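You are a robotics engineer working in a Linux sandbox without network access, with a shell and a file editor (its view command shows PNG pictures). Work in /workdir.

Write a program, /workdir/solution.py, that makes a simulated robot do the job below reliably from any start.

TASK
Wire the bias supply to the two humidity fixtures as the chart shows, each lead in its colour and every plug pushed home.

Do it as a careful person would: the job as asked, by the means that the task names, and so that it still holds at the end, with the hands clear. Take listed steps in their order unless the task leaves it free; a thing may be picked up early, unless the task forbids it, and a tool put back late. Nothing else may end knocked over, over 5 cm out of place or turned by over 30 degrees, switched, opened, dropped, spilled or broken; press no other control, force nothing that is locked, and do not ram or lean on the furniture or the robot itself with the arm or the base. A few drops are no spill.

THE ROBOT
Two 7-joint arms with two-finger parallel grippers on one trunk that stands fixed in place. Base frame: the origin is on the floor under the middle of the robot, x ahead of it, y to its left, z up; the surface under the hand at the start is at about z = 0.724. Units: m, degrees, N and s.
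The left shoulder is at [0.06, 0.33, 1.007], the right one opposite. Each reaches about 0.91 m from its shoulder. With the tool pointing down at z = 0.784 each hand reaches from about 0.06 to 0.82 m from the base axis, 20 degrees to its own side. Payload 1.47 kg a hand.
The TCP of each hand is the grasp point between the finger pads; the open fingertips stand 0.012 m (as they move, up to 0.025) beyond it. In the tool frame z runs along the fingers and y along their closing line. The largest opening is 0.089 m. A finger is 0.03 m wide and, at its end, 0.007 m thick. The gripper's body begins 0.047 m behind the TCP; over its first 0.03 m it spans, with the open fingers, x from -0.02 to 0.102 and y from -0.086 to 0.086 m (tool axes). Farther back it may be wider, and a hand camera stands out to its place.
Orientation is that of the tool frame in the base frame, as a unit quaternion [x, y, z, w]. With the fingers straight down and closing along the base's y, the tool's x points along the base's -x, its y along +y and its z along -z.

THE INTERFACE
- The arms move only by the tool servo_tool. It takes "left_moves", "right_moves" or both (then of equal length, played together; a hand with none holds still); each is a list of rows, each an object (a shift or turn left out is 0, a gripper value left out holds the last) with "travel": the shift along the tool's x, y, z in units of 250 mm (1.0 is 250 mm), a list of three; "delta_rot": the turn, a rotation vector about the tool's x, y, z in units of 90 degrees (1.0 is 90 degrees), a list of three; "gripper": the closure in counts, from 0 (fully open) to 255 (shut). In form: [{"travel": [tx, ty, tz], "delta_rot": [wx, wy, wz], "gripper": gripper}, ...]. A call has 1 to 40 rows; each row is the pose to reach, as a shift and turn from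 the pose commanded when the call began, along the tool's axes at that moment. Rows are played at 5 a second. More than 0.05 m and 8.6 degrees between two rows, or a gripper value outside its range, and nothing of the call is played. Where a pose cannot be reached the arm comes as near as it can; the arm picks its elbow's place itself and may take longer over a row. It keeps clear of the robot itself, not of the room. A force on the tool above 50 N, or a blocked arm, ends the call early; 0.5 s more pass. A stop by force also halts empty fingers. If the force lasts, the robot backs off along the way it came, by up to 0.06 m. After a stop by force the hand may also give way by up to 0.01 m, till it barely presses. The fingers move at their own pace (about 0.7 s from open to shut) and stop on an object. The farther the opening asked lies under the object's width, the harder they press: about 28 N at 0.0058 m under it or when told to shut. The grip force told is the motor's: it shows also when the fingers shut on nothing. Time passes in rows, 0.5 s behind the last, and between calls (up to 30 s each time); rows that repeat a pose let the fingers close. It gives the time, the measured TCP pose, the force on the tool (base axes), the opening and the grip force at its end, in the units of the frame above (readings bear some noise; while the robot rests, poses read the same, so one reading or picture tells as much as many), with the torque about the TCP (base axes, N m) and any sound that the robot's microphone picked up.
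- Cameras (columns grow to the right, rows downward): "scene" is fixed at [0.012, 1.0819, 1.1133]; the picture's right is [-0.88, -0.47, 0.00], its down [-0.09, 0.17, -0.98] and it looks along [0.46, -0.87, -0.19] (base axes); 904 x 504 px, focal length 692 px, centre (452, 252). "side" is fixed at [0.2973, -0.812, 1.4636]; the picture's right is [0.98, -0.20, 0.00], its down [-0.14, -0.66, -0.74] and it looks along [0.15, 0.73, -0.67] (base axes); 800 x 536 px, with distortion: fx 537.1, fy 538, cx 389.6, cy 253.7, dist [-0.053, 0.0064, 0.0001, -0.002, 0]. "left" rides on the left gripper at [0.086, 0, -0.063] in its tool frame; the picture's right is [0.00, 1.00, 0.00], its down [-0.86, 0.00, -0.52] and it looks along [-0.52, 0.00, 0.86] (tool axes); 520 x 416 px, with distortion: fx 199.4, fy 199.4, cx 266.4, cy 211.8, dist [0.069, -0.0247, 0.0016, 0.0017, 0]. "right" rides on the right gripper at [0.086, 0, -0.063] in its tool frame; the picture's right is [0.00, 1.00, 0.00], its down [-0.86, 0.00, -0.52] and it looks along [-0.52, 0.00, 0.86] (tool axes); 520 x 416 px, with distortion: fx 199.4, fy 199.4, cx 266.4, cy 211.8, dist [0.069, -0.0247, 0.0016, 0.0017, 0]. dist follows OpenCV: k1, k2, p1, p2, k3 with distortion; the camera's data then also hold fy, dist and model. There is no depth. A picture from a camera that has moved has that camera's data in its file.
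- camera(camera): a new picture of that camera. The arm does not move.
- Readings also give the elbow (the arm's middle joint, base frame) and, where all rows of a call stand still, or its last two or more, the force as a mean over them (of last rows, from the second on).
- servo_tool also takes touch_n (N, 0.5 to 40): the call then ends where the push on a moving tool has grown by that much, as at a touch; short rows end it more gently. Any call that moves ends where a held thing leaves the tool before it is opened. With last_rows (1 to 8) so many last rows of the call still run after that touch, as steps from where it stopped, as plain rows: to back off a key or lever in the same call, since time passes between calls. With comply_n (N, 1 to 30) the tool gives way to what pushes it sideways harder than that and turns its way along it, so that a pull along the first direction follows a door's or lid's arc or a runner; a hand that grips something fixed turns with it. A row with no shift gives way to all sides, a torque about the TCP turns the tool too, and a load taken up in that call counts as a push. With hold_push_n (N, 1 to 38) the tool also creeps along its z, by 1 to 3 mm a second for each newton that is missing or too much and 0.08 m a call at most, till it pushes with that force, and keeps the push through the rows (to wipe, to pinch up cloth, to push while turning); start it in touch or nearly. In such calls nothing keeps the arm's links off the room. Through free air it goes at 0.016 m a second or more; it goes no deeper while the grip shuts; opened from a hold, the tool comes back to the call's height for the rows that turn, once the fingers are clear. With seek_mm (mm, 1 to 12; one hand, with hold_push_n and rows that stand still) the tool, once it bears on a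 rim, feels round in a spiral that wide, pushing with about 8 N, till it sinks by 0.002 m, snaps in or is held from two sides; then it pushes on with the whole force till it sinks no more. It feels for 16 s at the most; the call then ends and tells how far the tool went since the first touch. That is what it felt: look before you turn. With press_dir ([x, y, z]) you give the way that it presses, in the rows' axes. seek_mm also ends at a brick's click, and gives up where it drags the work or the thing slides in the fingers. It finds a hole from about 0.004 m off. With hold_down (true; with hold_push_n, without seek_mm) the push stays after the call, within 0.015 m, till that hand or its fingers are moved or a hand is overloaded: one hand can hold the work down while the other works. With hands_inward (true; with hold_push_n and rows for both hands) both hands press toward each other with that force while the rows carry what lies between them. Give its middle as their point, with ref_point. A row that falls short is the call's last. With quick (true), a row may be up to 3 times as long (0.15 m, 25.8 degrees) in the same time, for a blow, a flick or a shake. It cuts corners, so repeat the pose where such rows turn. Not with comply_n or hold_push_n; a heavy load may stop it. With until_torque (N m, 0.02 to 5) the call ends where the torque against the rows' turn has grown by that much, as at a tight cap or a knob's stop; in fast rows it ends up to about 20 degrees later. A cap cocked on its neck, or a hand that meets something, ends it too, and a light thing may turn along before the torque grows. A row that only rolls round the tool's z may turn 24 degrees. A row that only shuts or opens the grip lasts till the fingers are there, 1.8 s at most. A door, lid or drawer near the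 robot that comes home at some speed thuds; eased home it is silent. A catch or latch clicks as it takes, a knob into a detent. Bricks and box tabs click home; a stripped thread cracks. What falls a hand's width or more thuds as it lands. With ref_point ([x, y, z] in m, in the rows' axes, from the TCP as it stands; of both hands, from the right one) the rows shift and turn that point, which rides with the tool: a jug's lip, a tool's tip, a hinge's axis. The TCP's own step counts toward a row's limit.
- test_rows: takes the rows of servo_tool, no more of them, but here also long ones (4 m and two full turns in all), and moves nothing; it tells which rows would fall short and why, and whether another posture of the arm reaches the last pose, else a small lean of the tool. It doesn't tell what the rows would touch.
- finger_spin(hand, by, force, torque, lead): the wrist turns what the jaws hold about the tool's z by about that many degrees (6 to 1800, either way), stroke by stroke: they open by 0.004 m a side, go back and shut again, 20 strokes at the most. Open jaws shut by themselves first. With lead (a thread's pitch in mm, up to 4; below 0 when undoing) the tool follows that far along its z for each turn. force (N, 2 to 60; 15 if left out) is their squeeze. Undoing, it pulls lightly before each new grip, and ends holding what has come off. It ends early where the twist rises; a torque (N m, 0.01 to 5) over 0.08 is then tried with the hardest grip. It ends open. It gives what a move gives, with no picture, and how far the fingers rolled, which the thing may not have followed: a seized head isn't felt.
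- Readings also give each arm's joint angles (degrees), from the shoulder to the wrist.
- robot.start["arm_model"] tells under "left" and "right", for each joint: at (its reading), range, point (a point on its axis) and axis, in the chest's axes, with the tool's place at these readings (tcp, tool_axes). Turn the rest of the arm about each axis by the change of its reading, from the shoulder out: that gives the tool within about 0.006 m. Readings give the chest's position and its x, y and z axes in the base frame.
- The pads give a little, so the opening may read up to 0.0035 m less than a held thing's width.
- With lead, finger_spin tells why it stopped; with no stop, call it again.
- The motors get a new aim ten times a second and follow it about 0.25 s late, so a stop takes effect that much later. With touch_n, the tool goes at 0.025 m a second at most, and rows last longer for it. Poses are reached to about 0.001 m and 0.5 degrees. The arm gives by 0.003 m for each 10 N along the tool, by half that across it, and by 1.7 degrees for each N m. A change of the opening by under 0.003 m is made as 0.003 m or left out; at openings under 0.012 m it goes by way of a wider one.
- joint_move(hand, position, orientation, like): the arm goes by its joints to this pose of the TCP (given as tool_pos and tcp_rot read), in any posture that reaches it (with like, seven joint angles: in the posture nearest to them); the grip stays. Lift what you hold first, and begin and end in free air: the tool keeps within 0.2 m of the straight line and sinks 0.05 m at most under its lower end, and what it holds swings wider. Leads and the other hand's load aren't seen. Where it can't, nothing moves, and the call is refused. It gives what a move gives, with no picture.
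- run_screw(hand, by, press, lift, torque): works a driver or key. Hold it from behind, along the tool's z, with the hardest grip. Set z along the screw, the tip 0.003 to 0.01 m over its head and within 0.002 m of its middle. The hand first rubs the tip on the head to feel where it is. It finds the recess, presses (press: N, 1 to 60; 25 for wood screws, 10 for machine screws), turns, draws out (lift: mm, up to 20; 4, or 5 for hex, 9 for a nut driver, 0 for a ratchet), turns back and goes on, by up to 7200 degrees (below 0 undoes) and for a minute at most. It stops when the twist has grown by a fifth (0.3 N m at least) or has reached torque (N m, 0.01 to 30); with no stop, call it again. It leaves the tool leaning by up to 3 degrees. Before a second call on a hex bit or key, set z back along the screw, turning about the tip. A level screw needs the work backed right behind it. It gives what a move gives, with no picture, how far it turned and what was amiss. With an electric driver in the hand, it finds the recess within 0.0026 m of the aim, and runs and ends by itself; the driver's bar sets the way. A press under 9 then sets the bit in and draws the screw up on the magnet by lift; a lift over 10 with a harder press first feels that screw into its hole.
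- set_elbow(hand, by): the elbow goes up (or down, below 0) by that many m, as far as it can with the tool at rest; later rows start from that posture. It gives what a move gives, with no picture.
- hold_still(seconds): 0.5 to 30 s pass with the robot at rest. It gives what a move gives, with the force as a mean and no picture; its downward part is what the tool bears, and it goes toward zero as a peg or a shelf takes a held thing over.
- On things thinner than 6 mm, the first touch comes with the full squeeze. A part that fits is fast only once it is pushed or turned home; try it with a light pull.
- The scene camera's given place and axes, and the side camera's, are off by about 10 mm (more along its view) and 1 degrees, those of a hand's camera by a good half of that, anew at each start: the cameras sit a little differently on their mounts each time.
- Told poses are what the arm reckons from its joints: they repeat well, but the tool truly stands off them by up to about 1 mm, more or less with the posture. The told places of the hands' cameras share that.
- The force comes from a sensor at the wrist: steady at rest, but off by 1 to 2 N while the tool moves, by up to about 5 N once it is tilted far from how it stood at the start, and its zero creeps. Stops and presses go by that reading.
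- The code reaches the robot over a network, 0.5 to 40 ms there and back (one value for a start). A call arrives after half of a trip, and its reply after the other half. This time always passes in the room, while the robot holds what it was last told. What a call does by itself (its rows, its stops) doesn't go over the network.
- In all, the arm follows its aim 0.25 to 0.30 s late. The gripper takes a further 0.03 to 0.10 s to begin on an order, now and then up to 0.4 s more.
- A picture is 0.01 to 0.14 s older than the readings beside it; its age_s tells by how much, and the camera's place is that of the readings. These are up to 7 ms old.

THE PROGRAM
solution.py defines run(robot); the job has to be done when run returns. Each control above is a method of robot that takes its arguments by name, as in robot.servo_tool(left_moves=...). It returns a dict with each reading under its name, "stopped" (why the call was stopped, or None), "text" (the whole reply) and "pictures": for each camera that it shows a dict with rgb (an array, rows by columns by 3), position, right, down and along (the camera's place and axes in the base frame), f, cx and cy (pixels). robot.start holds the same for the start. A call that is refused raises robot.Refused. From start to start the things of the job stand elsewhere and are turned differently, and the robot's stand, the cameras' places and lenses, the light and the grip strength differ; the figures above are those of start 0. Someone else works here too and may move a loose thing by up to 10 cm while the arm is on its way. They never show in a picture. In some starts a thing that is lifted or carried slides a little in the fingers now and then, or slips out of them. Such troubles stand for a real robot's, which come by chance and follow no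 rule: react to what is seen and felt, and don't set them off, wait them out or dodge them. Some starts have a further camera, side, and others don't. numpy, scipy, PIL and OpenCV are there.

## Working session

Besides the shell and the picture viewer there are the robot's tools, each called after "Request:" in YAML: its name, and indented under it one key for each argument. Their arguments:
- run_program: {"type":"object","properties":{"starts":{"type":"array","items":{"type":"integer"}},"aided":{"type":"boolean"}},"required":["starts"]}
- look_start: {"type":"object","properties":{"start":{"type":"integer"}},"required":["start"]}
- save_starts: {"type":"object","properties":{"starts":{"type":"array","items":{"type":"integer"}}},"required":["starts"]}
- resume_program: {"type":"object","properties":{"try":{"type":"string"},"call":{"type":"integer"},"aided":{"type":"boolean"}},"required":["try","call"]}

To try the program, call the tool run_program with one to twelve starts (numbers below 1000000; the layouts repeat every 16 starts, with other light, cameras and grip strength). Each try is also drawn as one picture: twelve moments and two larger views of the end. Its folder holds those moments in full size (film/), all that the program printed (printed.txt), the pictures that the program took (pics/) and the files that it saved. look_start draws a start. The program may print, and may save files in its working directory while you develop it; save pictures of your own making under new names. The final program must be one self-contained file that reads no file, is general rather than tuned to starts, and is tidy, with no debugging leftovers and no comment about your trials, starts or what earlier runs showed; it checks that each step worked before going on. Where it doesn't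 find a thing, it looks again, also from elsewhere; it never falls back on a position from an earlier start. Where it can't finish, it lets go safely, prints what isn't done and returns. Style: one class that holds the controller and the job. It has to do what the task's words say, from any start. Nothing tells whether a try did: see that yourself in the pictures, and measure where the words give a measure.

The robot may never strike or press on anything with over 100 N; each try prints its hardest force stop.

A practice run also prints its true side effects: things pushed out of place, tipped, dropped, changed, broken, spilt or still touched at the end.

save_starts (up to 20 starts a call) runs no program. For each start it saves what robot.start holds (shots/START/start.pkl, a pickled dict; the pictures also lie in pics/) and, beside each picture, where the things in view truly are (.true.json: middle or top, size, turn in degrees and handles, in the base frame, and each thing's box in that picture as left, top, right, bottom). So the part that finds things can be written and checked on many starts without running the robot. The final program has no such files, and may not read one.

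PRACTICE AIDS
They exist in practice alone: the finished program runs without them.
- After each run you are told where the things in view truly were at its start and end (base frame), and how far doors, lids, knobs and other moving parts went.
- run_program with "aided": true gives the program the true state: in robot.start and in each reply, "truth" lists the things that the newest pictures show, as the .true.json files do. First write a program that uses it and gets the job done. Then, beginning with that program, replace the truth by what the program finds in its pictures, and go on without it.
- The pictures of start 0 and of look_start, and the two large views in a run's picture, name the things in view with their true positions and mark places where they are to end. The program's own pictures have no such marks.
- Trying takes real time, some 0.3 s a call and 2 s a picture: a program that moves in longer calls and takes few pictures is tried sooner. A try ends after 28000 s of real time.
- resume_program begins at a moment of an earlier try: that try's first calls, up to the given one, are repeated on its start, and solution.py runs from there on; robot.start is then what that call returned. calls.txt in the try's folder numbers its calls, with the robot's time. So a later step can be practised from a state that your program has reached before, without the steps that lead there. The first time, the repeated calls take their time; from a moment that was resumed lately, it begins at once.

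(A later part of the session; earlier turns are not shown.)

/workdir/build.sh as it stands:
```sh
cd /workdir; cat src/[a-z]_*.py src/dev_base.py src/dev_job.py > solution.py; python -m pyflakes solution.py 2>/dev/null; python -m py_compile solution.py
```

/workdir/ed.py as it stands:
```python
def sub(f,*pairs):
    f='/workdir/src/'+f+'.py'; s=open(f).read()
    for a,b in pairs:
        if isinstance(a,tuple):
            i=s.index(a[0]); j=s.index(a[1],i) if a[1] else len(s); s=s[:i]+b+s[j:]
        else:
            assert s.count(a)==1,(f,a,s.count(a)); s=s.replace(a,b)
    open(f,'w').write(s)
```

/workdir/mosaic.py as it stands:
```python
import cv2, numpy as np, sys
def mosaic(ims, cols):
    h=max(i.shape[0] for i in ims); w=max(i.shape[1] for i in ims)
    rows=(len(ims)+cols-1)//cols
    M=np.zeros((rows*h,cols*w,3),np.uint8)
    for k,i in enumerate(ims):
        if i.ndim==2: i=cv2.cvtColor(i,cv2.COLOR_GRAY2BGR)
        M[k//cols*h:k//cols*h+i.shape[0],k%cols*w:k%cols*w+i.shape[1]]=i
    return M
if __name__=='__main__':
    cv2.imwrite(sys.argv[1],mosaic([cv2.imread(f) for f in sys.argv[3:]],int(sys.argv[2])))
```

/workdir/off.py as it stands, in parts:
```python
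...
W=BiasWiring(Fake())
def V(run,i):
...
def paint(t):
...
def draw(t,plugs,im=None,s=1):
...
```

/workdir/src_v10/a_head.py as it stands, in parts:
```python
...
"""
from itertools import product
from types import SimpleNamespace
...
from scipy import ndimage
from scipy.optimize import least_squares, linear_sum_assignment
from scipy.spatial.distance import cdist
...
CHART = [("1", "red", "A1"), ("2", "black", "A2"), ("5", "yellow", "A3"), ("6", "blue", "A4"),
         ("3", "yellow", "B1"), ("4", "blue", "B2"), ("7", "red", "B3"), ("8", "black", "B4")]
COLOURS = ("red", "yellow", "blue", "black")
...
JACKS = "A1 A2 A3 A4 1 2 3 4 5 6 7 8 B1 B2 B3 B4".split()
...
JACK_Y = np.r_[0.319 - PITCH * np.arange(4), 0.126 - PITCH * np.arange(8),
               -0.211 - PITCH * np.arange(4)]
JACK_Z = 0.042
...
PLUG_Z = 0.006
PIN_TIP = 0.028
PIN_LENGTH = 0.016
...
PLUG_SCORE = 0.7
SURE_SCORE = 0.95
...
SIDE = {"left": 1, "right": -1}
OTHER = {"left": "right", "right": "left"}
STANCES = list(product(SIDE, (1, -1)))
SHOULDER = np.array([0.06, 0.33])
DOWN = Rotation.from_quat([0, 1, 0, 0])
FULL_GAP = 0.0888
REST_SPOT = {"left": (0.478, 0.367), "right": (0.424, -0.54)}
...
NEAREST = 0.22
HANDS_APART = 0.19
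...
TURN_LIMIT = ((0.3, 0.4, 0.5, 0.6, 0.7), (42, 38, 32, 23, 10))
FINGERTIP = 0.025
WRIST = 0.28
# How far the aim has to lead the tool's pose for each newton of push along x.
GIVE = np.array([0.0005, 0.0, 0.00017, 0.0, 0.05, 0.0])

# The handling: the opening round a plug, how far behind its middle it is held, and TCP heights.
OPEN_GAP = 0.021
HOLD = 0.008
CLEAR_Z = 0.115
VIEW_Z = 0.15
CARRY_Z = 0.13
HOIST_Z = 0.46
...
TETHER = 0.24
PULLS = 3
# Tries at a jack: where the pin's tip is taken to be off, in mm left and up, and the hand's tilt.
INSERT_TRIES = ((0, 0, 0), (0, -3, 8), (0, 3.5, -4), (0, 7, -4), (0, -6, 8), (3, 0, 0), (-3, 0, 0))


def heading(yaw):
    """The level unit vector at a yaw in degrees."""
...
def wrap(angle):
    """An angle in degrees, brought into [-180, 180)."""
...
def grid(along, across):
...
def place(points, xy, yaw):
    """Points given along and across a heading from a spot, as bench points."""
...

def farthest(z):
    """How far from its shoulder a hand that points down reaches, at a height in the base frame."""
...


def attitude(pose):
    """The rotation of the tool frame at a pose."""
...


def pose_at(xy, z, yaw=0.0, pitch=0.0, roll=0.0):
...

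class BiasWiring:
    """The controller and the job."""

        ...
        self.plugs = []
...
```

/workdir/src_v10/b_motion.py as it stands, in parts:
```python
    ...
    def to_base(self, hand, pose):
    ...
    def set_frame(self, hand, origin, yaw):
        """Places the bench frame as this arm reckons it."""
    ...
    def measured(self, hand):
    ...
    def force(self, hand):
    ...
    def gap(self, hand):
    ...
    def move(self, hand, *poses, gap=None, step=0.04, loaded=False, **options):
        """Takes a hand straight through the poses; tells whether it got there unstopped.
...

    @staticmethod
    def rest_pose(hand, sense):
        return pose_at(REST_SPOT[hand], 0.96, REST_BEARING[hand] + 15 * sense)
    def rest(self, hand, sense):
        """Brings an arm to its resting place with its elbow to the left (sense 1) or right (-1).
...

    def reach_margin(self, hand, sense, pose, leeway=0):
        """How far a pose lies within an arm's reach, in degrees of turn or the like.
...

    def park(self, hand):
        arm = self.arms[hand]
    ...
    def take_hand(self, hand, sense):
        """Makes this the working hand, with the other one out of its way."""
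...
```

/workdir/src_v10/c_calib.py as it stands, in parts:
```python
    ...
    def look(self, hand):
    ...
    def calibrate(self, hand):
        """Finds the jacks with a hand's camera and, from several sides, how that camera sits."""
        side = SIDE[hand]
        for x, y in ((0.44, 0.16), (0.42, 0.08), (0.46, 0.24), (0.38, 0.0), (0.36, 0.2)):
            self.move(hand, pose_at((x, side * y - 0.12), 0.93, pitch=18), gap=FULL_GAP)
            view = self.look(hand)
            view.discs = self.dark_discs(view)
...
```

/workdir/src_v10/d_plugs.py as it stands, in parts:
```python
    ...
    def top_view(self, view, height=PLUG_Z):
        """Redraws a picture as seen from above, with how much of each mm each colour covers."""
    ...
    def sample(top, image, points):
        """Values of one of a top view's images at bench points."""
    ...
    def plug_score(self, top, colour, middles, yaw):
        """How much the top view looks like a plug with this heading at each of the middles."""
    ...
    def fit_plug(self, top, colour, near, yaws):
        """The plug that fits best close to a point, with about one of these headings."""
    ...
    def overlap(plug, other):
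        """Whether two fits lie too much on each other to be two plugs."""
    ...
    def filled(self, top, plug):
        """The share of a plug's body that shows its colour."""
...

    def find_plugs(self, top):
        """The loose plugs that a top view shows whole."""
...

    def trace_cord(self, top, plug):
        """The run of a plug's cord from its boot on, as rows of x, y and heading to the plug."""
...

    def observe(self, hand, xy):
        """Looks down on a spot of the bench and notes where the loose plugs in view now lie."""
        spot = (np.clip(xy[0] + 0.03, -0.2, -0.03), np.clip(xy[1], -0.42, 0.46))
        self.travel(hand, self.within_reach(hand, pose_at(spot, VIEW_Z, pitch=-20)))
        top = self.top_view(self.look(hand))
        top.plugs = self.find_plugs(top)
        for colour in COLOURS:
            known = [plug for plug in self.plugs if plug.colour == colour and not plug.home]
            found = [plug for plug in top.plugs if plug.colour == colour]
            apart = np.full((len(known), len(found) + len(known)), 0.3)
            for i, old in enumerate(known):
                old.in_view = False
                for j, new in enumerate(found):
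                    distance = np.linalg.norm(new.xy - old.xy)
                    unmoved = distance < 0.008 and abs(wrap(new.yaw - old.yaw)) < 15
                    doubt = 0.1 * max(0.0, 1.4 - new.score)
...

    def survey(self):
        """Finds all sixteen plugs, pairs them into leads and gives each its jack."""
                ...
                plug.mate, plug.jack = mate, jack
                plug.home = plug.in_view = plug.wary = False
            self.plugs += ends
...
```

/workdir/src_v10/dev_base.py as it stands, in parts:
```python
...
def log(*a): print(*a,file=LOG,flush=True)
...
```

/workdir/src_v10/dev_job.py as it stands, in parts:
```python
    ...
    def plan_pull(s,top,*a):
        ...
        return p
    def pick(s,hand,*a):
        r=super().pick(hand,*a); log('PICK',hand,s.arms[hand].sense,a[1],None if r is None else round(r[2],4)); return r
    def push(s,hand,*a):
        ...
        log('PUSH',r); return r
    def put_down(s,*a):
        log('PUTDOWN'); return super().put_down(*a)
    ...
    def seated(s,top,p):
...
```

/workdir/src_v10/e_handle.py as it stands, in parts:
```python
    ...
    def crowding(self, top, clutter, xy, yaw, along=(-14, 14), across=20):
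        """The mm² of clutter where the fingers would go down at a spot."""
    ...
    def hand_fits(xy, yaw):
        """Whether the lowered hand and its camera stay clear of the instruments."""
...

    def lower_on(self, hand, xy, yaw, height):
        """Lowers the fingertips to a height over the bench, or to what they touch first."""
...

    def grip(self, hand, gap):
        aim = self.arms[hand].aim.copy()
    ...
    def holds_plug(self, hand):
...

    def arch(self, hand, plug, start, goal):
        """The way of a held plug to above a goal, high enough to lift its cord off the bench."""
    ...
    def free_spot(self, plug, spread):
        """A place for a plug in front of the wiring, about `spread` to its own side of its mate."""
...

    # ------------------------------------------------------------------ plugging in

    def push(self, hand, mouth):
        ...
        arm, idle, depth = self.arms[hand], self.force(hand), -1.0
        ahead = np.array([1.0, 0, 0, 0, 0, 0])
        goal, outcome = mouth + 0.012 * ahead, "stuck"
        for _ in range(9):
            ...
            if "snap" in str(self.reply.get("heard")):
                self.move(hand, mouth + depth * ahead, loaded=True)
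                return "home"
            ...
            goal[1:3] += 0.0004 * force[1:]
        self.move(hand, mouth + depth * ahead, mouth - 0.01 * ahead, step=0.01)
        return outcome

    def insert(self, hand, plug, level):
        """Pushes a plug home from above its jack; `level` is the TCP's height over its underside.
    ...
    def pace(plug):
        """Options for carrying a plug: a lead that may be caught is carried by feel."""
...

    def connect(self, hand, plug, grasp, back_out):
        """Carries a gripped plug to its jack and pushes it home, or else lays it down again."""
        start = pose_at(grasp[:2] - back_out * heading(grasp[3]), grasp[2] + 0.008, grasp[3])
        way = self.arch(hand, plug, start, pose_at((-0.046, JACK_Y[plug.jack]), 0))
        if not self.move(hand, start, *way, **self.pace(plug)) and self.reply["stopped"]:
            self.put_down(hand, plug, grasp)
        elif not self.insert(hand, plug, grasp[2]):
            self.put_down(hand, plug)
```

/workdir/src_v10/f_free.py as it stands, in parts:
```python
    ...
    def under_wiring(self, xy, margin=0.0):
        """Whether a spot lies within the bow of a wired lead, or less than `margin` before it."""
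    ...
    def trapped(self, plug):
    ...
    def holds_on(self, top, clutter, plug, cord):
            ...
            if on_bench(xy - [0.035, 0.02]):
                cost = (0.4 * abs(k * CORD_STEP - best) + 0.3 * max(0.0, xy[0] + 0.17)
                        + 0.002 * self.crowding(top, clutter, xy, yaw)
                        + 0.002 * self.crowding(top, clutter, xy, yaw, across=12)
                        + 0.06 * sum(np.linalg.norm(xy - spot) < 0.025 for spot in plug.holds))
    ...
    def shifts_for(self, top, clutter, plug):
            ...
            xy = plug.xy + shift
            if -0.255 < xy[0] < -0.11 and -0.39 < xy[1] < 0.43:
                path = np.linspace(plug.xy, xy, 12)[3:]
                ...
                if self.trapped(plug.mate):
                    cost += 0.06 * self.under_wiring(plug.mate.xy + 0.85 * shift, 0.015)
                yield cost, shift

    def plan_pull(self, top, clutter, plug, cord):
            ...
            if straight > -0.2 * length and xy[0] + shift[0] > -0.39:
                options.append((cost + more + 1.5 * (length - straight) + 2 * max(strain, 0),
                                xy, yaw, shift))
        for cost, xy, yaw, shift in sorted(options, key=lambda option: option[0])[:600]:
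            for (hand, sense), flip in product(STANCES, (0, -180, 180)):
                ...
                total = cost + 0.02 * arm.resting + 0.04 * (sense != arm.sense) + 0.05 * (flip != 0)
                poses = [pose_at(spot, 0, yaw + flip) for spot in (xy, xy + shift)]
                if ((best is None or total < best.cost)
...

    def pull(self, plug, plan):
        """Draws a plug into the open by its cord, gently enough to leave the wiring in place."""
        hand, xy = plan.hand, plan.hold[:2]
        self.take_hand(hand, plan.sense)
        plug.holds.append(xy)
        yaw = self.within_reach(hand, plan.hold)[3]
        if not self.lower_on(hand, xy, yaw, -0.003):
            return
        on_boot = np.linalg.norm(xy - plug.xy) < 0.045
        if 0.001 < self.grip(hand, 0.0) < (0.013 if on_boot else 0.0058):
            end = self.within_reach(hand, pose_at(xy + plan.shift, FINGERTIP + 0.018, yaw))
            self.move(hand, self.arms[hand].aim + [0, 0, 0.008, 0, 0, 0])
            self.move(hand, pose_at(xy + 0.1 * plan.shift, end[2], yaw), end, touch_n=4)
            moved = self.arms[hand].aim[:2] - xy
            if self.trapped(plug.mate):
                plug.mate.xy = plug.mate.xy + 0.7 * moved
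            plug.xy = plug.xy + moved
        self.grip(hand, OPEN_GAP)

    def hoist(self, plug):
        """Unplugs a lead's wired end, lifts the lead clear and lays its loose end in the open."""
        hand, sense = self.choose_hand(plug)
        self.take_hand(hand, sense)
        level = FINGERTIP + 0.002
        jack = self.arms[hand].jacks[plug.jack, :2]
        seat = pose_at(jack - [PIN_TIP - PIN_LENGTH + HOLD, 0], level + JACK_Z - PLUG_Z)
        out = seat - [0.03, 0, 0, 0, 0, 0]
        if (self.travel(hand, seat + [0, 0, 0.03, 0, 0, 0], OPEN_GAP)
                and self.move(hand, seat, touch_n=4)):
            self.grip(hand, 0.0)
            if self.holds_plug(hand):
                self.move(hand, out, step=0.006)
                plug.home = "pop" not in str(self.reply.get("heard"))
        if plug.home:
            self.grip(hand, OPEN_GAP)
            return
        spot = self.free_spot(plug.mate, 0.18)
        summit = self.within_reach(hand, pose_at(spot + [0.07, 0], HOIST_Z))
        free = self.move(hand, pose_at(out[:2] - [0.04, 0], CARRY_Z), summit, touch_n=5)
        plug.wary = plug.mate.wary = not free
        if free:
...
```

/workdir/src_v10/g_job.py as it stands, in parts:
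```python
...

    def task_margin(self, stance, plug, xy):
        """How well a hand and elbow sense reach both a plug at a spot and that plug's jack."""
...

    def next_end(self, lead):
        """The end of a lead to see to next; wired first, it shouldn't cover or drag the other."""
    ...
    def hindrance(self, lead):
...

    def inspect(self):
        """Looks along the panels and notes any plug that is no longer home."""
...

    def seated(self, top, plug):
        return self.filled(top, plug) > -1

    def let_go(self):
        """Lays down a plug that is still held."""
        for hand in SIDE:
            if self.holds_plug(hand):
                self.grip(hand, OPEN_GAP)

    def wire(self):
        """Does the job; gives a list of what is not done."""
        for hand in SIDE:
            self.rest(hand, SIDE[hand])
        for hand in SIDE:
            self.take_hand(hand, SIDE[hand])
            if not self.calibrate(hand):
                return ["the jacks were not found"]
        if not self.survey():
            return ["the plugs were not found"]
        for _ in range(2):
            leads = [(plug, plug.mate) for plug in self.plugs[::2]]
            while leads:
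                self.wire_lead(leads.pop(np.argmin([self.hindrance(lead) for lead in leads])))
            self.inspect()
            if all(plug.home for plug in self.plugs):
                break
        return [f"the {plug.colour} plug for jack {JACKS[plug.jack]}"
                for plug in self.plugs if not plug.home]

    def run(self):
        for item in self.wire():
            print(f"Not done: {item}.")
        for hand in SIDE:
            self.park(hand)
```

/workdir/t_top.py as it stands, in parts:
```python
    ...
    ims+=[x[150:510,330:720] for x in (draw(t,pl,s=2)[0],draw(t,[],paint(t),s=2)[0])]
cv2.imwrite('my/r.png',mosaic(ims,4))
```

```bash
cd /workdir && cat > /tmp/e1.py <<'E'
import sys; sys.path.insert(0,'/workdir')
from ed import sub
sub('a_head',
("from scipy.optimize import least_squares, linear_sum_assignment","from scipy.optimize import least_squares"),
("SHOULDER = np.array([0.06, 0.33])","SHOULDER = np.array([0.06, 0.33, 1.007])"),
("WRIST = 0.28\n","WRIST = 0.247\n"),
("# The handling: the opening round","AHEAD, UP = np.eye(6)[[0, 2]]\n\n# The handling: the opening round"),
("0.05, 0.0])\n\nAHEAD","0.05, 0.0])\nAHEAD"),
("PULLS = 3\n","PULLS = 3\n# By how many degrees the hand may lean back on a plug, to reach a jack that is far away.\nLEANS = (0, 4, 8, 12, 16)\n"),
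(("def farthest(z):","def attitude"),""),
("class BiasWiring:",'''def grasp_at(xy, yaw, lean):
    """The pose that has the fingertips on the bench on either side of a plug."""
    back = HOLD + 0.0003 * lean
    return pose_at(xy - back * heading(yaw), FINGERTIP + 0.0002 * lean, yaw, lean)


class BiasWiring:'''))
sub('b_motion',
(('    def reach_margin','    def park'),'''    def stretch(self, hand, pose):
        """The wrist's bearing and distance from its shoulder, and the most that can be."""
        wrist = np.r_[pose[:3] - attitude(pose).apply([0, 0, WRIST]), pose[3:]]
        x, y, z = self.to_base(hand, wrist)[:3] - SHOULDER * [1, SIDE[hand], 1]
        bearing = np.degrees(np.arctan2(y, x)) - self.arms[hand].yaw
        return bearing, np.hypot(x, y), 0.066 + np.sqrt(0.645 ** 2 - z ** 2)

    def reach_margin(self, hand, sense, pose, leeway=6):
        """How far a pose lies within an arm's reach, in degrees of turn or the like.

        `leeway` is by how many degrees the pose's yaw may go beyond an easy one.
        """
        bearing, radius, farthest = self.stretch(hand, pose)
        turn = sense * (pose[3] - bearing)
        apart = np.linalg.norm(self.to_base(hand, pose)[:2] - REST_SPOT[OTHER[hand]])
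        room = min(farthest - radius, radius - NEAREST, apart - HANDS_APART)
        return min(turn + leeway + np.interp(radius, *TURN_LIMIT), 240 - turn, 400 * room)

    def within_reach(self, hand, pose):
        """The nearest pose that the arm takes with ease."""
        bearing, radius, farthest = self.stretch(hand, pose)
        sense, easy = self.arms[hand].sense, np.clip(radius, NEAREST, farthest)
        turn = max(sense * (pose[3] - bearing), -np.interp(easy, *TURN_LIMIT))
        xy = pose[:2] + (easy - radius) * heading(bearing)
        return pose_at(xy, pose[2], bearing + sense * turn, *pose[4:])

    def withdraw(self, hand):
        """Lifts an empty hand out of the cords by feel, giving way to any that clings to it."""
        arm = self.arms[hand]
        for _ in range(5):
            if arm.aim[2] > CLEAR_Z - 0.005:
                break
            if not self.move(hand, arm.aim + (CLEAR_Z - arm.aim[2]) * UP, touch_n=5):
                drag = self.force(hand)[:2]
                self.move(hand, arm.aim + pose_at(0.012 * drag / max(np.linalg.norm(drag), 2), 0))

    def travel(self, hand, pose, gap=FULL_GAP):
        """Takes an empty hand to a pose, over the instruments and the cords."""
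        self.withdraw(hand)
        way = [pose + (CLEAR_Z - pose[2]) * UP] if pose[2] < CLEAR_Z - 0.005 else []
        return self.move(hand, *way, pose, gap=gap)

'''))
sub('c_calib',
("((0.44, 0.16), (0.42, 0.08), (0.46, 0.24), (0.38, 0.0), (0.36, 0.2)):","((0.44, 0.16), (0.42, 0.08), (0.52, 0.16), (0.46, 0.24), (0.5, 0), (0.36, 0.2)):"))
sub('d_plugs',
(('    def find_plugs','    def trace_cord'),'''    def shows(self, top, plug):
        """Whether the place of a plug lies wholly within a top view."""
        outline = place(grid((-0.036, 0, 0.03), (-0.008, 0.008)), plug.xy, plug.yaw)
        return (np.linalg.norm(plug.xy - top.eye[:2]) < top.eye[2]
                and self.sample(top, top.seen, outline).all())

    def find_plugs(self, top):
        """The loose plugs that a top view shows whole."""
        plugs = []
        for colour in COLOURS:
            bulk = cv2.GaussianBlur(top.cover[colour], (0, 0), 5.0)
            peaks = np.argwhere((bulk == ndimage.maximum_filter(bulk, 11)) & (bulk > 0.42)
                                & (cv2.blur(top.cover[colour], (41, 41)) < 0.62))
            fits = [self.fit_plug(top, colour, known.xy, [known.yaw]) for known in self.plugs
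                    if known.colour == colour and not known.home and self.shows(top, known)]
            for spot in filter(on_bench, top.corner + 0.001 * peaks):
                if np.linalg.norm(spot - top.eye[:2]) < top.eye[2]:
                    fit = self.fit_plug(top, colour, spot, range(-180, 180, 12))
                    fits += [fit, self.fit_plug(top, colour, spot, [fit.yaw + 180])]
                    for beside in place(grid((-0.018, 0, 0.018), (-0.016, 0.016)), fit.xy, fit.yaw):
                        if self.sample(top, bulk, beside[None])[0] > 0.42:
                            fits.append(self.fit_plug(top, colour, beside, range(-180, 180, 12)))
            for plug in sorted(fits, key=lambda fit: -fit.score):
                if plug.score > PLUG_SCORE and not any(self.overlap(plug, other) for other in plugs
                                                       if other.colour == colour):
                    plugs.append(plug)
        return [plug for plug in plugs if self.filled(top, plug) > 0.55 and self.shows(top, plug)]

    def track(self, top):
        """Matches the plugs of a top view to the known loose ones, the nearest pairs first."""
        pairs = []
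        for old in (plug for plug in self.plugs if not plug.home):
            old.in_view, old.missing = False, old.missing or self.shows(top, old)
            for index, new in enumerate(top.plugs):
                distance = np.linalg.norm(new.xy - old.xy)
                unmoved = distance < 0.008 and abs(wrap(new.yaw - old.yaw)) < 15
                doubt = 0.1 * max(0.0, 1.4 - new.score) + 0.2 * (not unmoved and not old.missing)
                if new.colour == old.colour and (unmoved or new.score > SURE_SCORE):
                    pairs.append((distance + doubt, index, old, new))
        taken = set()
        for cost, index, old, new in sorted(pairs, key=lambda pair: pair[0]):
            if cost < 0.5 and index not in taken and not old.in_view:
                taken.add(index)
                old.xy, old.yaw, old.in_view, old.missing = new.xy, new.yaw, True, False

'''),
(('    def observe','    def survey'),'''    def observe(self, hand, xy):
        """Looks down on a spot of the bench, as steeply as the arm allows, and notes the plugs."""
        x, y = np.clip(xy[0] + 0.03, -0.2, -0.03), np.clip(xy[1], -0.42, 0.46)
        for eased in range(21):
            pose = pose_at((x - 0.003 * eased, y), VIEW_Z, pitch=eased - 20)
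            _, radius, farthest = self.stretch(hand, pose)
            if radius < farthest:
                break
        self.travel(hand, self.within_reach(hand, pose))
        top = self.top_view(self.look(hand))
        top.plugs = self.find_plugs(top)
        self.track(top)
        return top

'''),
("plug.home = plug.in_view = plug.wary = False","plug.home = plug.in_view = plug.missing = plug.wary = False"))
sub('e_handle',
(('    def lower_on','    def grip('),'''    def lower_on(self, hand, pose, height):
        """Lowers the open fingers to a height over a pose; tells whether they got about there."""
        if not self.travel(hand, pose + 0.05 * UP, OPEN_GAP):
            return False
        if not self.move(hand, pose + height * UP, touch_n=4):
            self.move(hand, self.arms[hand].aim + 0.0005 * UP)
        return self.measured(hand)[2] < pose[2] + 0.0065

'''),
(('    def pick','    def arch'),'''    def pick(self, hand, plug, lean, crowded):
        """Grips a plug on the bench, above any cords beside it; gives the hand's pose, or None."""
        grasp = grasp_at(plug.xy, plug.yaw, lean)
        grasp[3] = self.within_reach(hand, grasp)[3]
        if not self.lower_on(hand, grasp, 0.004 if crowded else 0.0015):
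            return None
        self.grip(hand, 0.0)
        if not self.holds_plug(hand) or crowded and self.gap(hand) > 0.0138:
            self.grip(hand, OPEN_GAP)
            return None
        grasp[2] = self.measured(hand)[2]
        return grasp

'''),
(('    def put_down','    # ------------------------------------------------------------------ plugging in'),'''    def put_down(self, hand, plug, pose):
        """Lays a held plug down at a pose, or notes where it left the fingers."""
        arm = self.arms[hand]
        if self.gap(hand) > 0.002:
            height = max(arm.aim[2], CARRY_Z) if arm.aim[0] > pose[0] + 0.05 else arm.aim[2]
            self.move(hand, *(end + (height - end[2]) * UP for end in (arm.aim, pose)), touch_n=8)
            self.move(hand, pose + 0.003 * UP, touch_n=5)
        self.grip(hand, OPEN_GAP)
        plug.xy, plug.yaw = arm.aim[:2].copy(), wrap(arm.aim[3])

    def put_aside(self, hand, plug, grasp):
        """Lays a held plug down in the open, pointing at the panels as far as the arm allows."""
        pose = pose_at(self.free_spot(plug, 0.11), grasp[2], pitch=grasp[4])
        self.put_down(hand, plug, self.within_reach(hand, pose))

'''),
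("        ahead = np.array([1.0, 0, 0, 0, 0, 0])\n",""),
("mouth + 0.012 * ahead,","mouth + 0.012 * AHEAD,"),
("mouth + depth * ahead, loaded","mouth + depth * AHEAD, loaded"),
("mouth + depth * ahead, mouth - 0.01 * ahead","mouth + depth * AHEAD, mouth - 0.01 * AHEAD"),
(('    def insert','    @staticmethod\n    def pace'),'''    def insert(self, hand, plug, grasp):
        """Pushes a plug home from above its jack; `grasp` is the hold on it at bench level.

        A plug that misses is likely tilted in the fingers, so the next tries tilt the hand.
        """
        jack = np.r_[self.arms[hand].jacks[plug.jack, :2], JACK_Z]
        overhang = PIN_TIP + np.linalg.norm(plug.xy - grasp[:2])
        for dy, dz, tilt in INSERT_TRIES:
            tip = (overhang, 0.001 * dy, PLUG_Z - grasp[2] + 0.001 * dz)
            tip = Rotation.from_euler("y", -tilt, degrees=True).apply(tip)
            mouth = np.r_[jack - tip, 0, grasp[4] + tilt, 0]
            before = mouth - 0.01 * AHEAD
            if (self.arms[hand].aim[2] > CLEAR_Z
                    and not self.move(hand, before + 0.008 * UP, **self.pace(plug))):
                return False
            if not self.holds_plug(hand) or not self.move(hand, before):
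                return False
            outcome = self.push(hand, mouth)
            if outcome == "home":
                self.grip(hand, OPEN_GAP)
                plug.home, plug.xy, plug.yaw = True, jack[:2] - [PIN_TIP - PIN_LENGTH, 0], 0.0
            if outcome != "missed":
                break
        return plug.home

'''),
(('    def connect',None),'''    def connect(self, hand, plug, grasp, back_out):
        """Carries a gripped plug to its jack and pushes it home, or else lays it down again.

        An arm that can't get to the jack with this hold lays the plug out for a new one.
        """
        direct = self.jack_margin(hand, self.arms[hand].sense, grasp[4], plug) > -3
        goal = (-0.046, JACK_Y[plug.jack]) if direct else self.free_spot(plug, 0.11)
        start = grasp + pose_at(-back_out * heading(grasp[3]), 0.008)
        way = self.arch(hand, plug, start, pose_at(goal, 0, pitch=grasp[4]))
        if not self.move(hand, start, *way, **self.pace(plug)) and self.reply["stopped"]:
            plug.wary, plug.failures = True, plug.failures + 1
            self.put_down(hand, plug, grasp)
        elif not direct or not self.insert(hand, plug, grasp):
            self.put_aside(hand, plug, grasp)

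    def grip_at_jack(self, plug, back=0.0):
        """Closes a hand on a wired plug; gives the hand, and the hold as at bench level or None."""
        hand, lean = self.hand_for(plug)
        plug.xy = self.arms[hand].jacks[plug.jack, :2] - [PIN_TIP - PIN_LENGTH, 0]
        grasp = grasp_at(plug.xy, 0.0, lean) + 0.002 * UP - back * AHEAD
        if self.lower_on(hand, grasp + (JACK_Z - PLUG_Z) * UP, 0.0):
            self.grip(hand, 0.0)
        if self.holds_plug(hand):
            return hand, grasp
        self.grip(hand, OPEN_GAP)
        return hand, None

    def press_home(self, plug):
        """Feels for a plug at its jack and presses it in again; notes if it isn't there."""
        hand, grasp = self.grip_at_jack(plug, 0.01)
        plug.home = grasp is not None
        if plug.home:
            self.move(hand, self.arms[hand].aim + 0.035 * AHEAD, step=0.002, touch_n=25)
            self.grip(hand, OPEN_GAP)
'''))
sub('f_free',
("0.3 * max(0.0, xy[0] + 0.17)\n","0.3 * max(0.0, xy[0] + 0.17)\n                        + 0.08 * self.under_wiring(xy)\n"),
("if -0.255 < xy[0] < -0.11","if -0.245 < xy[0] < -0.11"),
("""                    cost += 0.06 * self.under_wiring(plug.mate.xy + 0.85 * shift, 0.015)
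""","""                    cost += 0.06 * self.under_wiring(plug.mate.xy + 0.85 * shift, 0.015)
"""),
("""                options.append((cost + more + 1.5 * (length - straight) + 2 * max(strain, 0),
                                xy, yaw, shift))
""","""                brink = length > 0.07 and plug.mate.xy[0] + shift[0] < -0.29
                cost += more + 1.5 * (length - straight) + 2 * max(strain, 0) + 0.1 * brink
                options.append((cost, xy, yaw, shift))
"""),
("poses = [pose_at(spot, 0, yaw + flip)","poses = [pose_at(spot, FINGERTIP, yaw + flip)"),
(('    def pull(',None),'''    def pull(self, plug, plan):
        """Draws a plug into the open by its cord, gently enough to leave the wiring in place."""
        hand, arm, xy = plan.hand, self.arms[plan.hand], plan.hold[:2]
        self.take_hand(hand, plan.sense)
        plug.holds.append(xy)
        yaw = self.within_reach(hand, plan.hold)[3]
        if not self.lower_on(hand, pose_at(xy, FINGERTIP, yaw), -0.003):
            return
        on_boot = np.linalg.norm(xy - plug.xy) < 0.045
        if 0.001 < self.grip(hand, 0.0) < (0.013 if on_boot else 0.0058):
            end = self.within_reach(hand, pose_at(xy + plan.shift, FINGERTIP + 0.018, yaw))
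            self.move(hand, arm.aim + 0.008 * UP)
            if not self.move(hand, pose_at(xy + 0.1 * plan.shift, end[2], yaw), end, touch_n=4):
                self.move(hand, arm.aim - pose_at(0.012 * plan.shift / np.hypot(*plan.shift), 0))
            moved = arm.aim[:2] - xy
            if self.trapped(plug.mate):
                plug.mate.xy = plug.mate.xy + 0.7 * moved
            plug.xy = plug.xy + moved
        self.grip(hand, OPEN_GAP)

    def hoist(self, plug):
        """Unplugs a lead's wired end, lifts the lead clear and lays its loose end in the open."""
        hand, grasp = self.grip_at_jack(plug)
        if grasp is None:
            return
        self.move(hand, self.arms[hand].aim - 0.03 * AHEAD, step=0.006)
        plug.home = "pop" not in str(self.reply.get("heard"))
        if plug.home:
            self.grip(hand, OPEN_GAP)
            return

        def above(x, y, z):
            return self.within_reach(hand, pose_at((x, y), z, pitch=grasp[4]))

        spot, y = self.free_spot(plug.mate, 0.18), plug.xy[1]
        free = self.move(hand, above(-0.09, y, CARRY_Z), above(spot[0] + 0.07, spot[1], HOIST_Z),
                         touch_n=5)
        plug.wary = plug.mate.wary = not free
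        if free:
            plug.mate.xy = spot
        if self.holds_plug(hand):
            self.move(hand, above(-0.13, y, 0.22 if free else CARRY_Z), above(-0.05, y, CARRY_Z),
                      **{**self.pace(plug), "step": 0.015})
        if not self.holds_plug(hand) or not self.insert(hand, plug, grasp):
            self.put_aside(hand, plug, grasp)
'''))
sub('g_job',
(('    def task_margin','    def next_end'),'''    def jack_margin(self, hand, sense, lean, plug):
        pose = pose_at((-0.02, JACK_Y[plug.jack]), FINGERTIP + JACK_Z, pitch=lean)
        return self.reach_margin(hand, sense, pose)

    def can_reach(self, plug, xy):
        """Whether one hold could take a plug from a spot to its jack."""
        return any(self.jack_margin(*stance, lean, plug) > 0
                   and self.reach_margin(*stance, grasp_at(xy, plug.yaw, lean)) > 0
                   for lean, stance in product(LEANS, STANCES))

    def choose_hand(self, plug):
        """The hand, elbow sense and lean that best reach a plug and then its jack."""
        def merit(choice):
            hand, sense, lean = choice
            arm = self.arms[hand]
            at_plug = self.reach_margin(hand, sense, grasp_at(plug.xy, plug.yaw, lean))
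            at_jack = self.jack_margin(hand, sense, lean, plug)
            return (100 * min(at_plug, 0) + 20 * np.clip(at_jack, -4, 0) - 1.5 * lean
                    + 1.5 * np.clip(min(at_plug, at_jack), 0, 8) + 6 * (sense == SIDE[hand])
                    + 4 * (sense == arm.sense) + 3 * (not arm.resting))

        return max(((*stance, lean) for stance, lean in product(STANCES, LEANS)), key=merit)

    def hand_for(self, plug):
        """Readies the best hand for a plug; gives that hand and its lean."""
        hand, sense, lean = self.choose_hand(plug)
        self.take_hand(hand, sense)
        return hand, lean

    def find_again(self, plug):
        """Looks for a loose plug from the hand that is to take it; gives the top view."""
        spot = x, y = plug.xy
        search = [(0.0, y), (-0.22, y), (-0.1, y + 0.16), (-0.1, y - 0.16), (x, y + 0.04)]
        for _ in range(len(search) + 3):
            hand, _ = self.hand_for(plug)
            top = self.observe(hand, spot)
            if not plug.in_view and search:
                spot = search.pop(0)
            elif plug.in_view and (np.linalg.norm(plug.xy - spot) > 0.06
                                   or self.choose_hand(plug)[0] != hand):
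                spot = plug.xy
            else:
                break
        return top

    def advance(self, top, plug):
        """Takes the next step with a loose plug: frees it, or takes it and plugs it in."""
        mate, hold = plug.mate, plug.xy - HOLD * heading(plug.yaw)
        hand, sense, lean = self.choose_hand(plug)
        cord = self.trace_cord(top, plug)
        clutter = self.clutter(top, plug, cord)
        upon, between, beside = (self.crowding(top, clutter, hold, plug.yaw, across=width)
                                 for width in (3, 12, 20))
        blocked = (not plug.in_view or not self.hand_fits(hold, plug.yaw)
                   or self.reach_margin(hand, sense, grasp_at(plug.xy, plug.yaw, lean)) < -3)
        hindered = blocked or between > 8 or beside > 150 or plug.balked or self.trapped(plug)
        tangled = not plug.in_view or plug.failures > 2 or beside > 600 and len(plug.holds) > 1
        can_hoist = mate.home and plug.hoists < 2
        plug.balked = False
        if hindered and len(plug.holds) < PULLS + plug.failures and not (tangled and can_hoist):
            plan = self.plan_pull(top, clutter, plug, cord)
            if plan:
                self.pull(plug, plan)
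                return
        if can_hoist and (blocked or upon > 8 or tangled):
            plug.holds, plug.failures, plug.hoists = [], 0, plug.hoists + 1
            self.hoist(mate)
            return
        plug.failures += 1
        if blocked or upon > 8 and not mate.home and plug.failures < 3:
            return
        self.take_hand(hand, sense)
        grasp = self.pick(hand, plug, lean, beside > 8)
        if grasp is None:
            plug.balked = beside > 8 or plug.failures > 1
            return
        covered = self.crowding(top, clutter, plug.xy, plug.yaw, (0, 30), 9) > 8
        if between > 8 or covered or self.under_wiring(plug.xy, 0.02) or self.trapped(mate):
            plug.wary = mate.wary = True
        self.connect(hand, plug, grasp, 0.03 * covered)
        if plug.home:
            mate.holds, mate.failures = [], 0

'''),
(('    def inspect',None),'''    def seated(self, top, plug):
        """Whether a plug shows at its jack, and not drawn out from it."""
        outs = np.arange(-0.003, 0.018, 0.001)
        scores = self.plug_score(top, plug.colour, plug.xy - grid(outs, (0,)), 0.0)
        return self.filled(top, plug) > 0.3 and outs[scores.argmax()] < 0.005

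    def inspect(self):
        """Looks along the panels and sees to any plug that doesn't look home."""
        doubtful = []
        for hand in sorted(SIDE, key=lambda name: self.arms[name].resting):
            self.take_hand(hand, SIDE[hand])
            for y in SIDE[hand] * np.array([0.072, 0.265]):
                self.travel(hand, self.within_reach(hand, pose_at((0.03, y), VIEW_Z, pitch=8)))
                top = self.top_view(self.look(hand), JACK_Z)
                doubtful += [plug for plug in self.plugs if plug.home
                             and abs(plug.xy[1] - y) < 0.07 and not self.seated(top, plug)]
        for plug in doubtful:
            self.press_home(plug)

    def let_go(self):
        """Lays down whatever the hands hold and takes them clear."""
        for hand, arm in self.arms.items():
            if 0.001 < self.gap(hand) < 0.016:
                spot = pose_at((min(arm.aim[0], -0.1), arm.aim[1]), arm.aim[2], arm.aim[3])
                self.move(hand, spot, pose_at(spot, FINGERTIP + 0.005, spot[3]), touch_n=5)
                self.grip(hand, OPEN_GAP)
            if arm.sense:
                self.park(hand)

    def attempt(self, step, *details):
        """Runs a step of the job; where the robot refuses a move, lets go and gives None."""
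        try:
            return step(*details)
        except self.robot.Refused as refusal:
            print(f"A move was refused: {refusal}")
        with suppress(self.robot.Refused):
            self.let_go()
        return None

    def prepare(self):
        """Finds the jacks with both hands and then the plugs; tells whether all were found."""
        for hand in SIDE:
            self.rest(hand, SIDE[hand])
        for hand in SIDE:
            if self.arms[hand].jacks is None and not self.calibrate(hand):
                return False
        return self.survey()

    def wire(self):
        """Does the job; gives a list of what is not done."""
        if not any(self.attempt(self.prepare) for _ in range(2)):
            return ["all of the wiring, as the jacks or the plugs were not found"]
        for _ in range(3):
            leads = [(plug, plug.mate) for plug in self.plugs[::2]]
            while leads:
                first = np.argmin([self.hindrance(lead) for lead in leads])
                self.attempt(self.wire_lead, leads.pop(first))
            self.attempt(self.inspect)
            if all(plug.home for plug in self.plugs):
                break
        return [f"the {plug.colour} plug for jack {JACKS[plug.jack]}"
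                for plug in self.plugs if not plug.home]

    def run(self):
        for item in self.wire():
            print(f"Not done: {item}.")
        self.attempt(self.let_go)
'''))
sub('a_head',("from itertools import product","from contextlib import suppress\nfrom itertools import product"))
sub('c_calib',("        side = SIDE[hand]\n        for x, y","        side = SIDE[hand]\n        self.take_hand(hand, side)\n        self.set_frame(hand, np.zeros(3), 0.0)\n        for x, y"))
E
python /tmp/e1.py && sh build.sh && grep -h "INFO seated" runs/010_start32/log.txt | head -20
```

```text
INFO seated 62 5 1.0
INFO seated 62 6 1.0
INFO seated 62 7 1.0
INFO seated 62 8 0.65
INFO seated 63 B1 1.0
INFO seated 63 B2 1.0
INFO seated 63 B3 0.95
INFO seated 63 B4 0.45
INFO seated 64 1 1.0
INFO seated 64 2 0.76
INFO seated 64 3 1.0
INFO seated 64 4 1.0
INFO seated 65 A1 1.0
INFO seated 65 A2 0.84
INFO seated 65 A3 1.0
INFO seated 65 A4 1.0
```

```bash
cd /workdir && cat > t_seat.py <<'E'
from off import *
import re
ims=[]
for d in sorted(glob.glob('runs/'+sys.argv[1]+'_*')):
    run=d[5:]; out=[]; tops={}
    for l in open(d+'/log.txt'):
        m=re.match(r'(?:INFO |CHECK un)seated (\d+) (\w+)',l)
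        if m:
            i=int(m[1]); v=V(run,i)
            if i not in tops: tops[i]=W.top_view(v,JACK_Z)
            t=tops[i]; j=JACKS.index(m[2]); col=[c for a,c,b in CHART if m[2] in (a,b)][0]
            p=SimpleNamespace(colour=col,xy=v.jacks[j,:2]-[0.012,0],yaw=0.0)
            outs=np.arange(-0.003,0.018,0.001); sc=W.plug_score(t,col,p.xy-grid(outs,(0,)),0.0)
            out.append(f"{m[2]}:{outs[sc.argmax()]*1000:.0f}"+(f"({W.filled(t,p):.2f})" if W.filled(t,p)<0.7 else ''))
    print(run,' '.join(out))
    if run.endswith(sys.argv[2]):
        for t in tops.values(): ims+=[draw(t,[],s=2)[0][160:400,340:700],draw(t,[],paint(t),s=2)[0][160:400,340:700]]
cv2.imwrite('my/r.png',mosaic(ims,4))
E
python t_seat.py 010 32
```

```text
010_start20 1:-2 2:-3 3:-1 4:-2 A1:-3 A2:-2 A3:-1 A4:-3 5:-1 6:-2 7:-3 8:-3(0.63) B1:-1 B2:-2 B3:-2 B4:-3(0.59)
010_start22 5:-1 6:-2 7:-2 8:-3(0.63) B1:-1 B2:-2 B3:-2 B4:-2(0.51) 1:-2 2:-3 3:-2 4:-2 A1:-3 A2:-2 A3:-2 A4:-2
010_start26 5:-2 6:-2 7:-2 8:-3(0.59) B1:-1 B2:-2 B3:-1 B4:-1(0.45) 1:-2 2:-3 3:-2 4:-2 A1:-2 A2:-2 A3:-1 A4:-2
010_start27 5:-1 6:-2 7:-2 8:-3(0.69) B1:0 B2:-2 B3:-1 B4:-2(0.69) 1:-2 2:-2 3:-1 4:-2 A1:-2 A2:-2 A3:-1 A4:-1
010_start28 5:-1 6:-3 7:-2 8:-3(0.65) B1:-2 B2:-3 B3:-3 B4:-3(0.54) 1:-2 2:-3 3:-2 4:-2 A1:-2 A2:-3 A3:-1 A4:-2
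010_start29 5:-2 6:-2 7:-2 8:-3(0.66) B1:-2 B2:-2 B3:-3 B4:-3(0.56) 1:-2 2:-2 3:0 4:-2 A1:-2 A2:-2 A3:-1 A4:-2
010_start30 5:-2 6:-2 7:-2 8:-3(0.59) B1:-2 B2:-3 B3:-2 B4:-3(0.48) 1:-3 2:-3 3:-2 4:-3 A1:-2 A2:-2 A3:-2 A4:-2
010_start31 5:-2 6:-2 7:-2 8:-2(0.62) B1:-1 B2:-3 B3:-3 B4:-2(0.55) 1:-3 2:-3 3:1 4:1 A1:-2 A2:-2 A3:-1 A4:-1
010_start32 5:-1 6:-3 7:-3 8:-3(0.65) B1:0 B2:-2 B3:-2 B4:-2(0.45) 1:-3 2:-3 3:-2 4:-3 A1:-2 A2:-3 A3:-2 A4:-3
010_start39 5:-1 6:-2 7:-2 8:-3(0.58) B1:0 B2:-2 B3:-2 B4:-2(0.54) 1:-1 2:-3 3:-1 4:-2 A1:-2 A2:-2 A3:-1 A4:-2
010_start40 5:-1 6:-2 7:-2 8:-3(0.58) B1:-1 B2:-2 B3:-2 B4:-3(0.56) 1:-2 2:-2 3:-1 4:-3 A1:-2 A2:-2 A3:-1 A4:-1
010_start41 1:-2 2:-3 3:-2 4:-2 A1:-3 A2:-3 A3:-1 A4:-2 5:-1 6:-1 7:-2 8:-2(0.60) B1:0 B2:-2 B3:-2 B4:-2(0.47)
```

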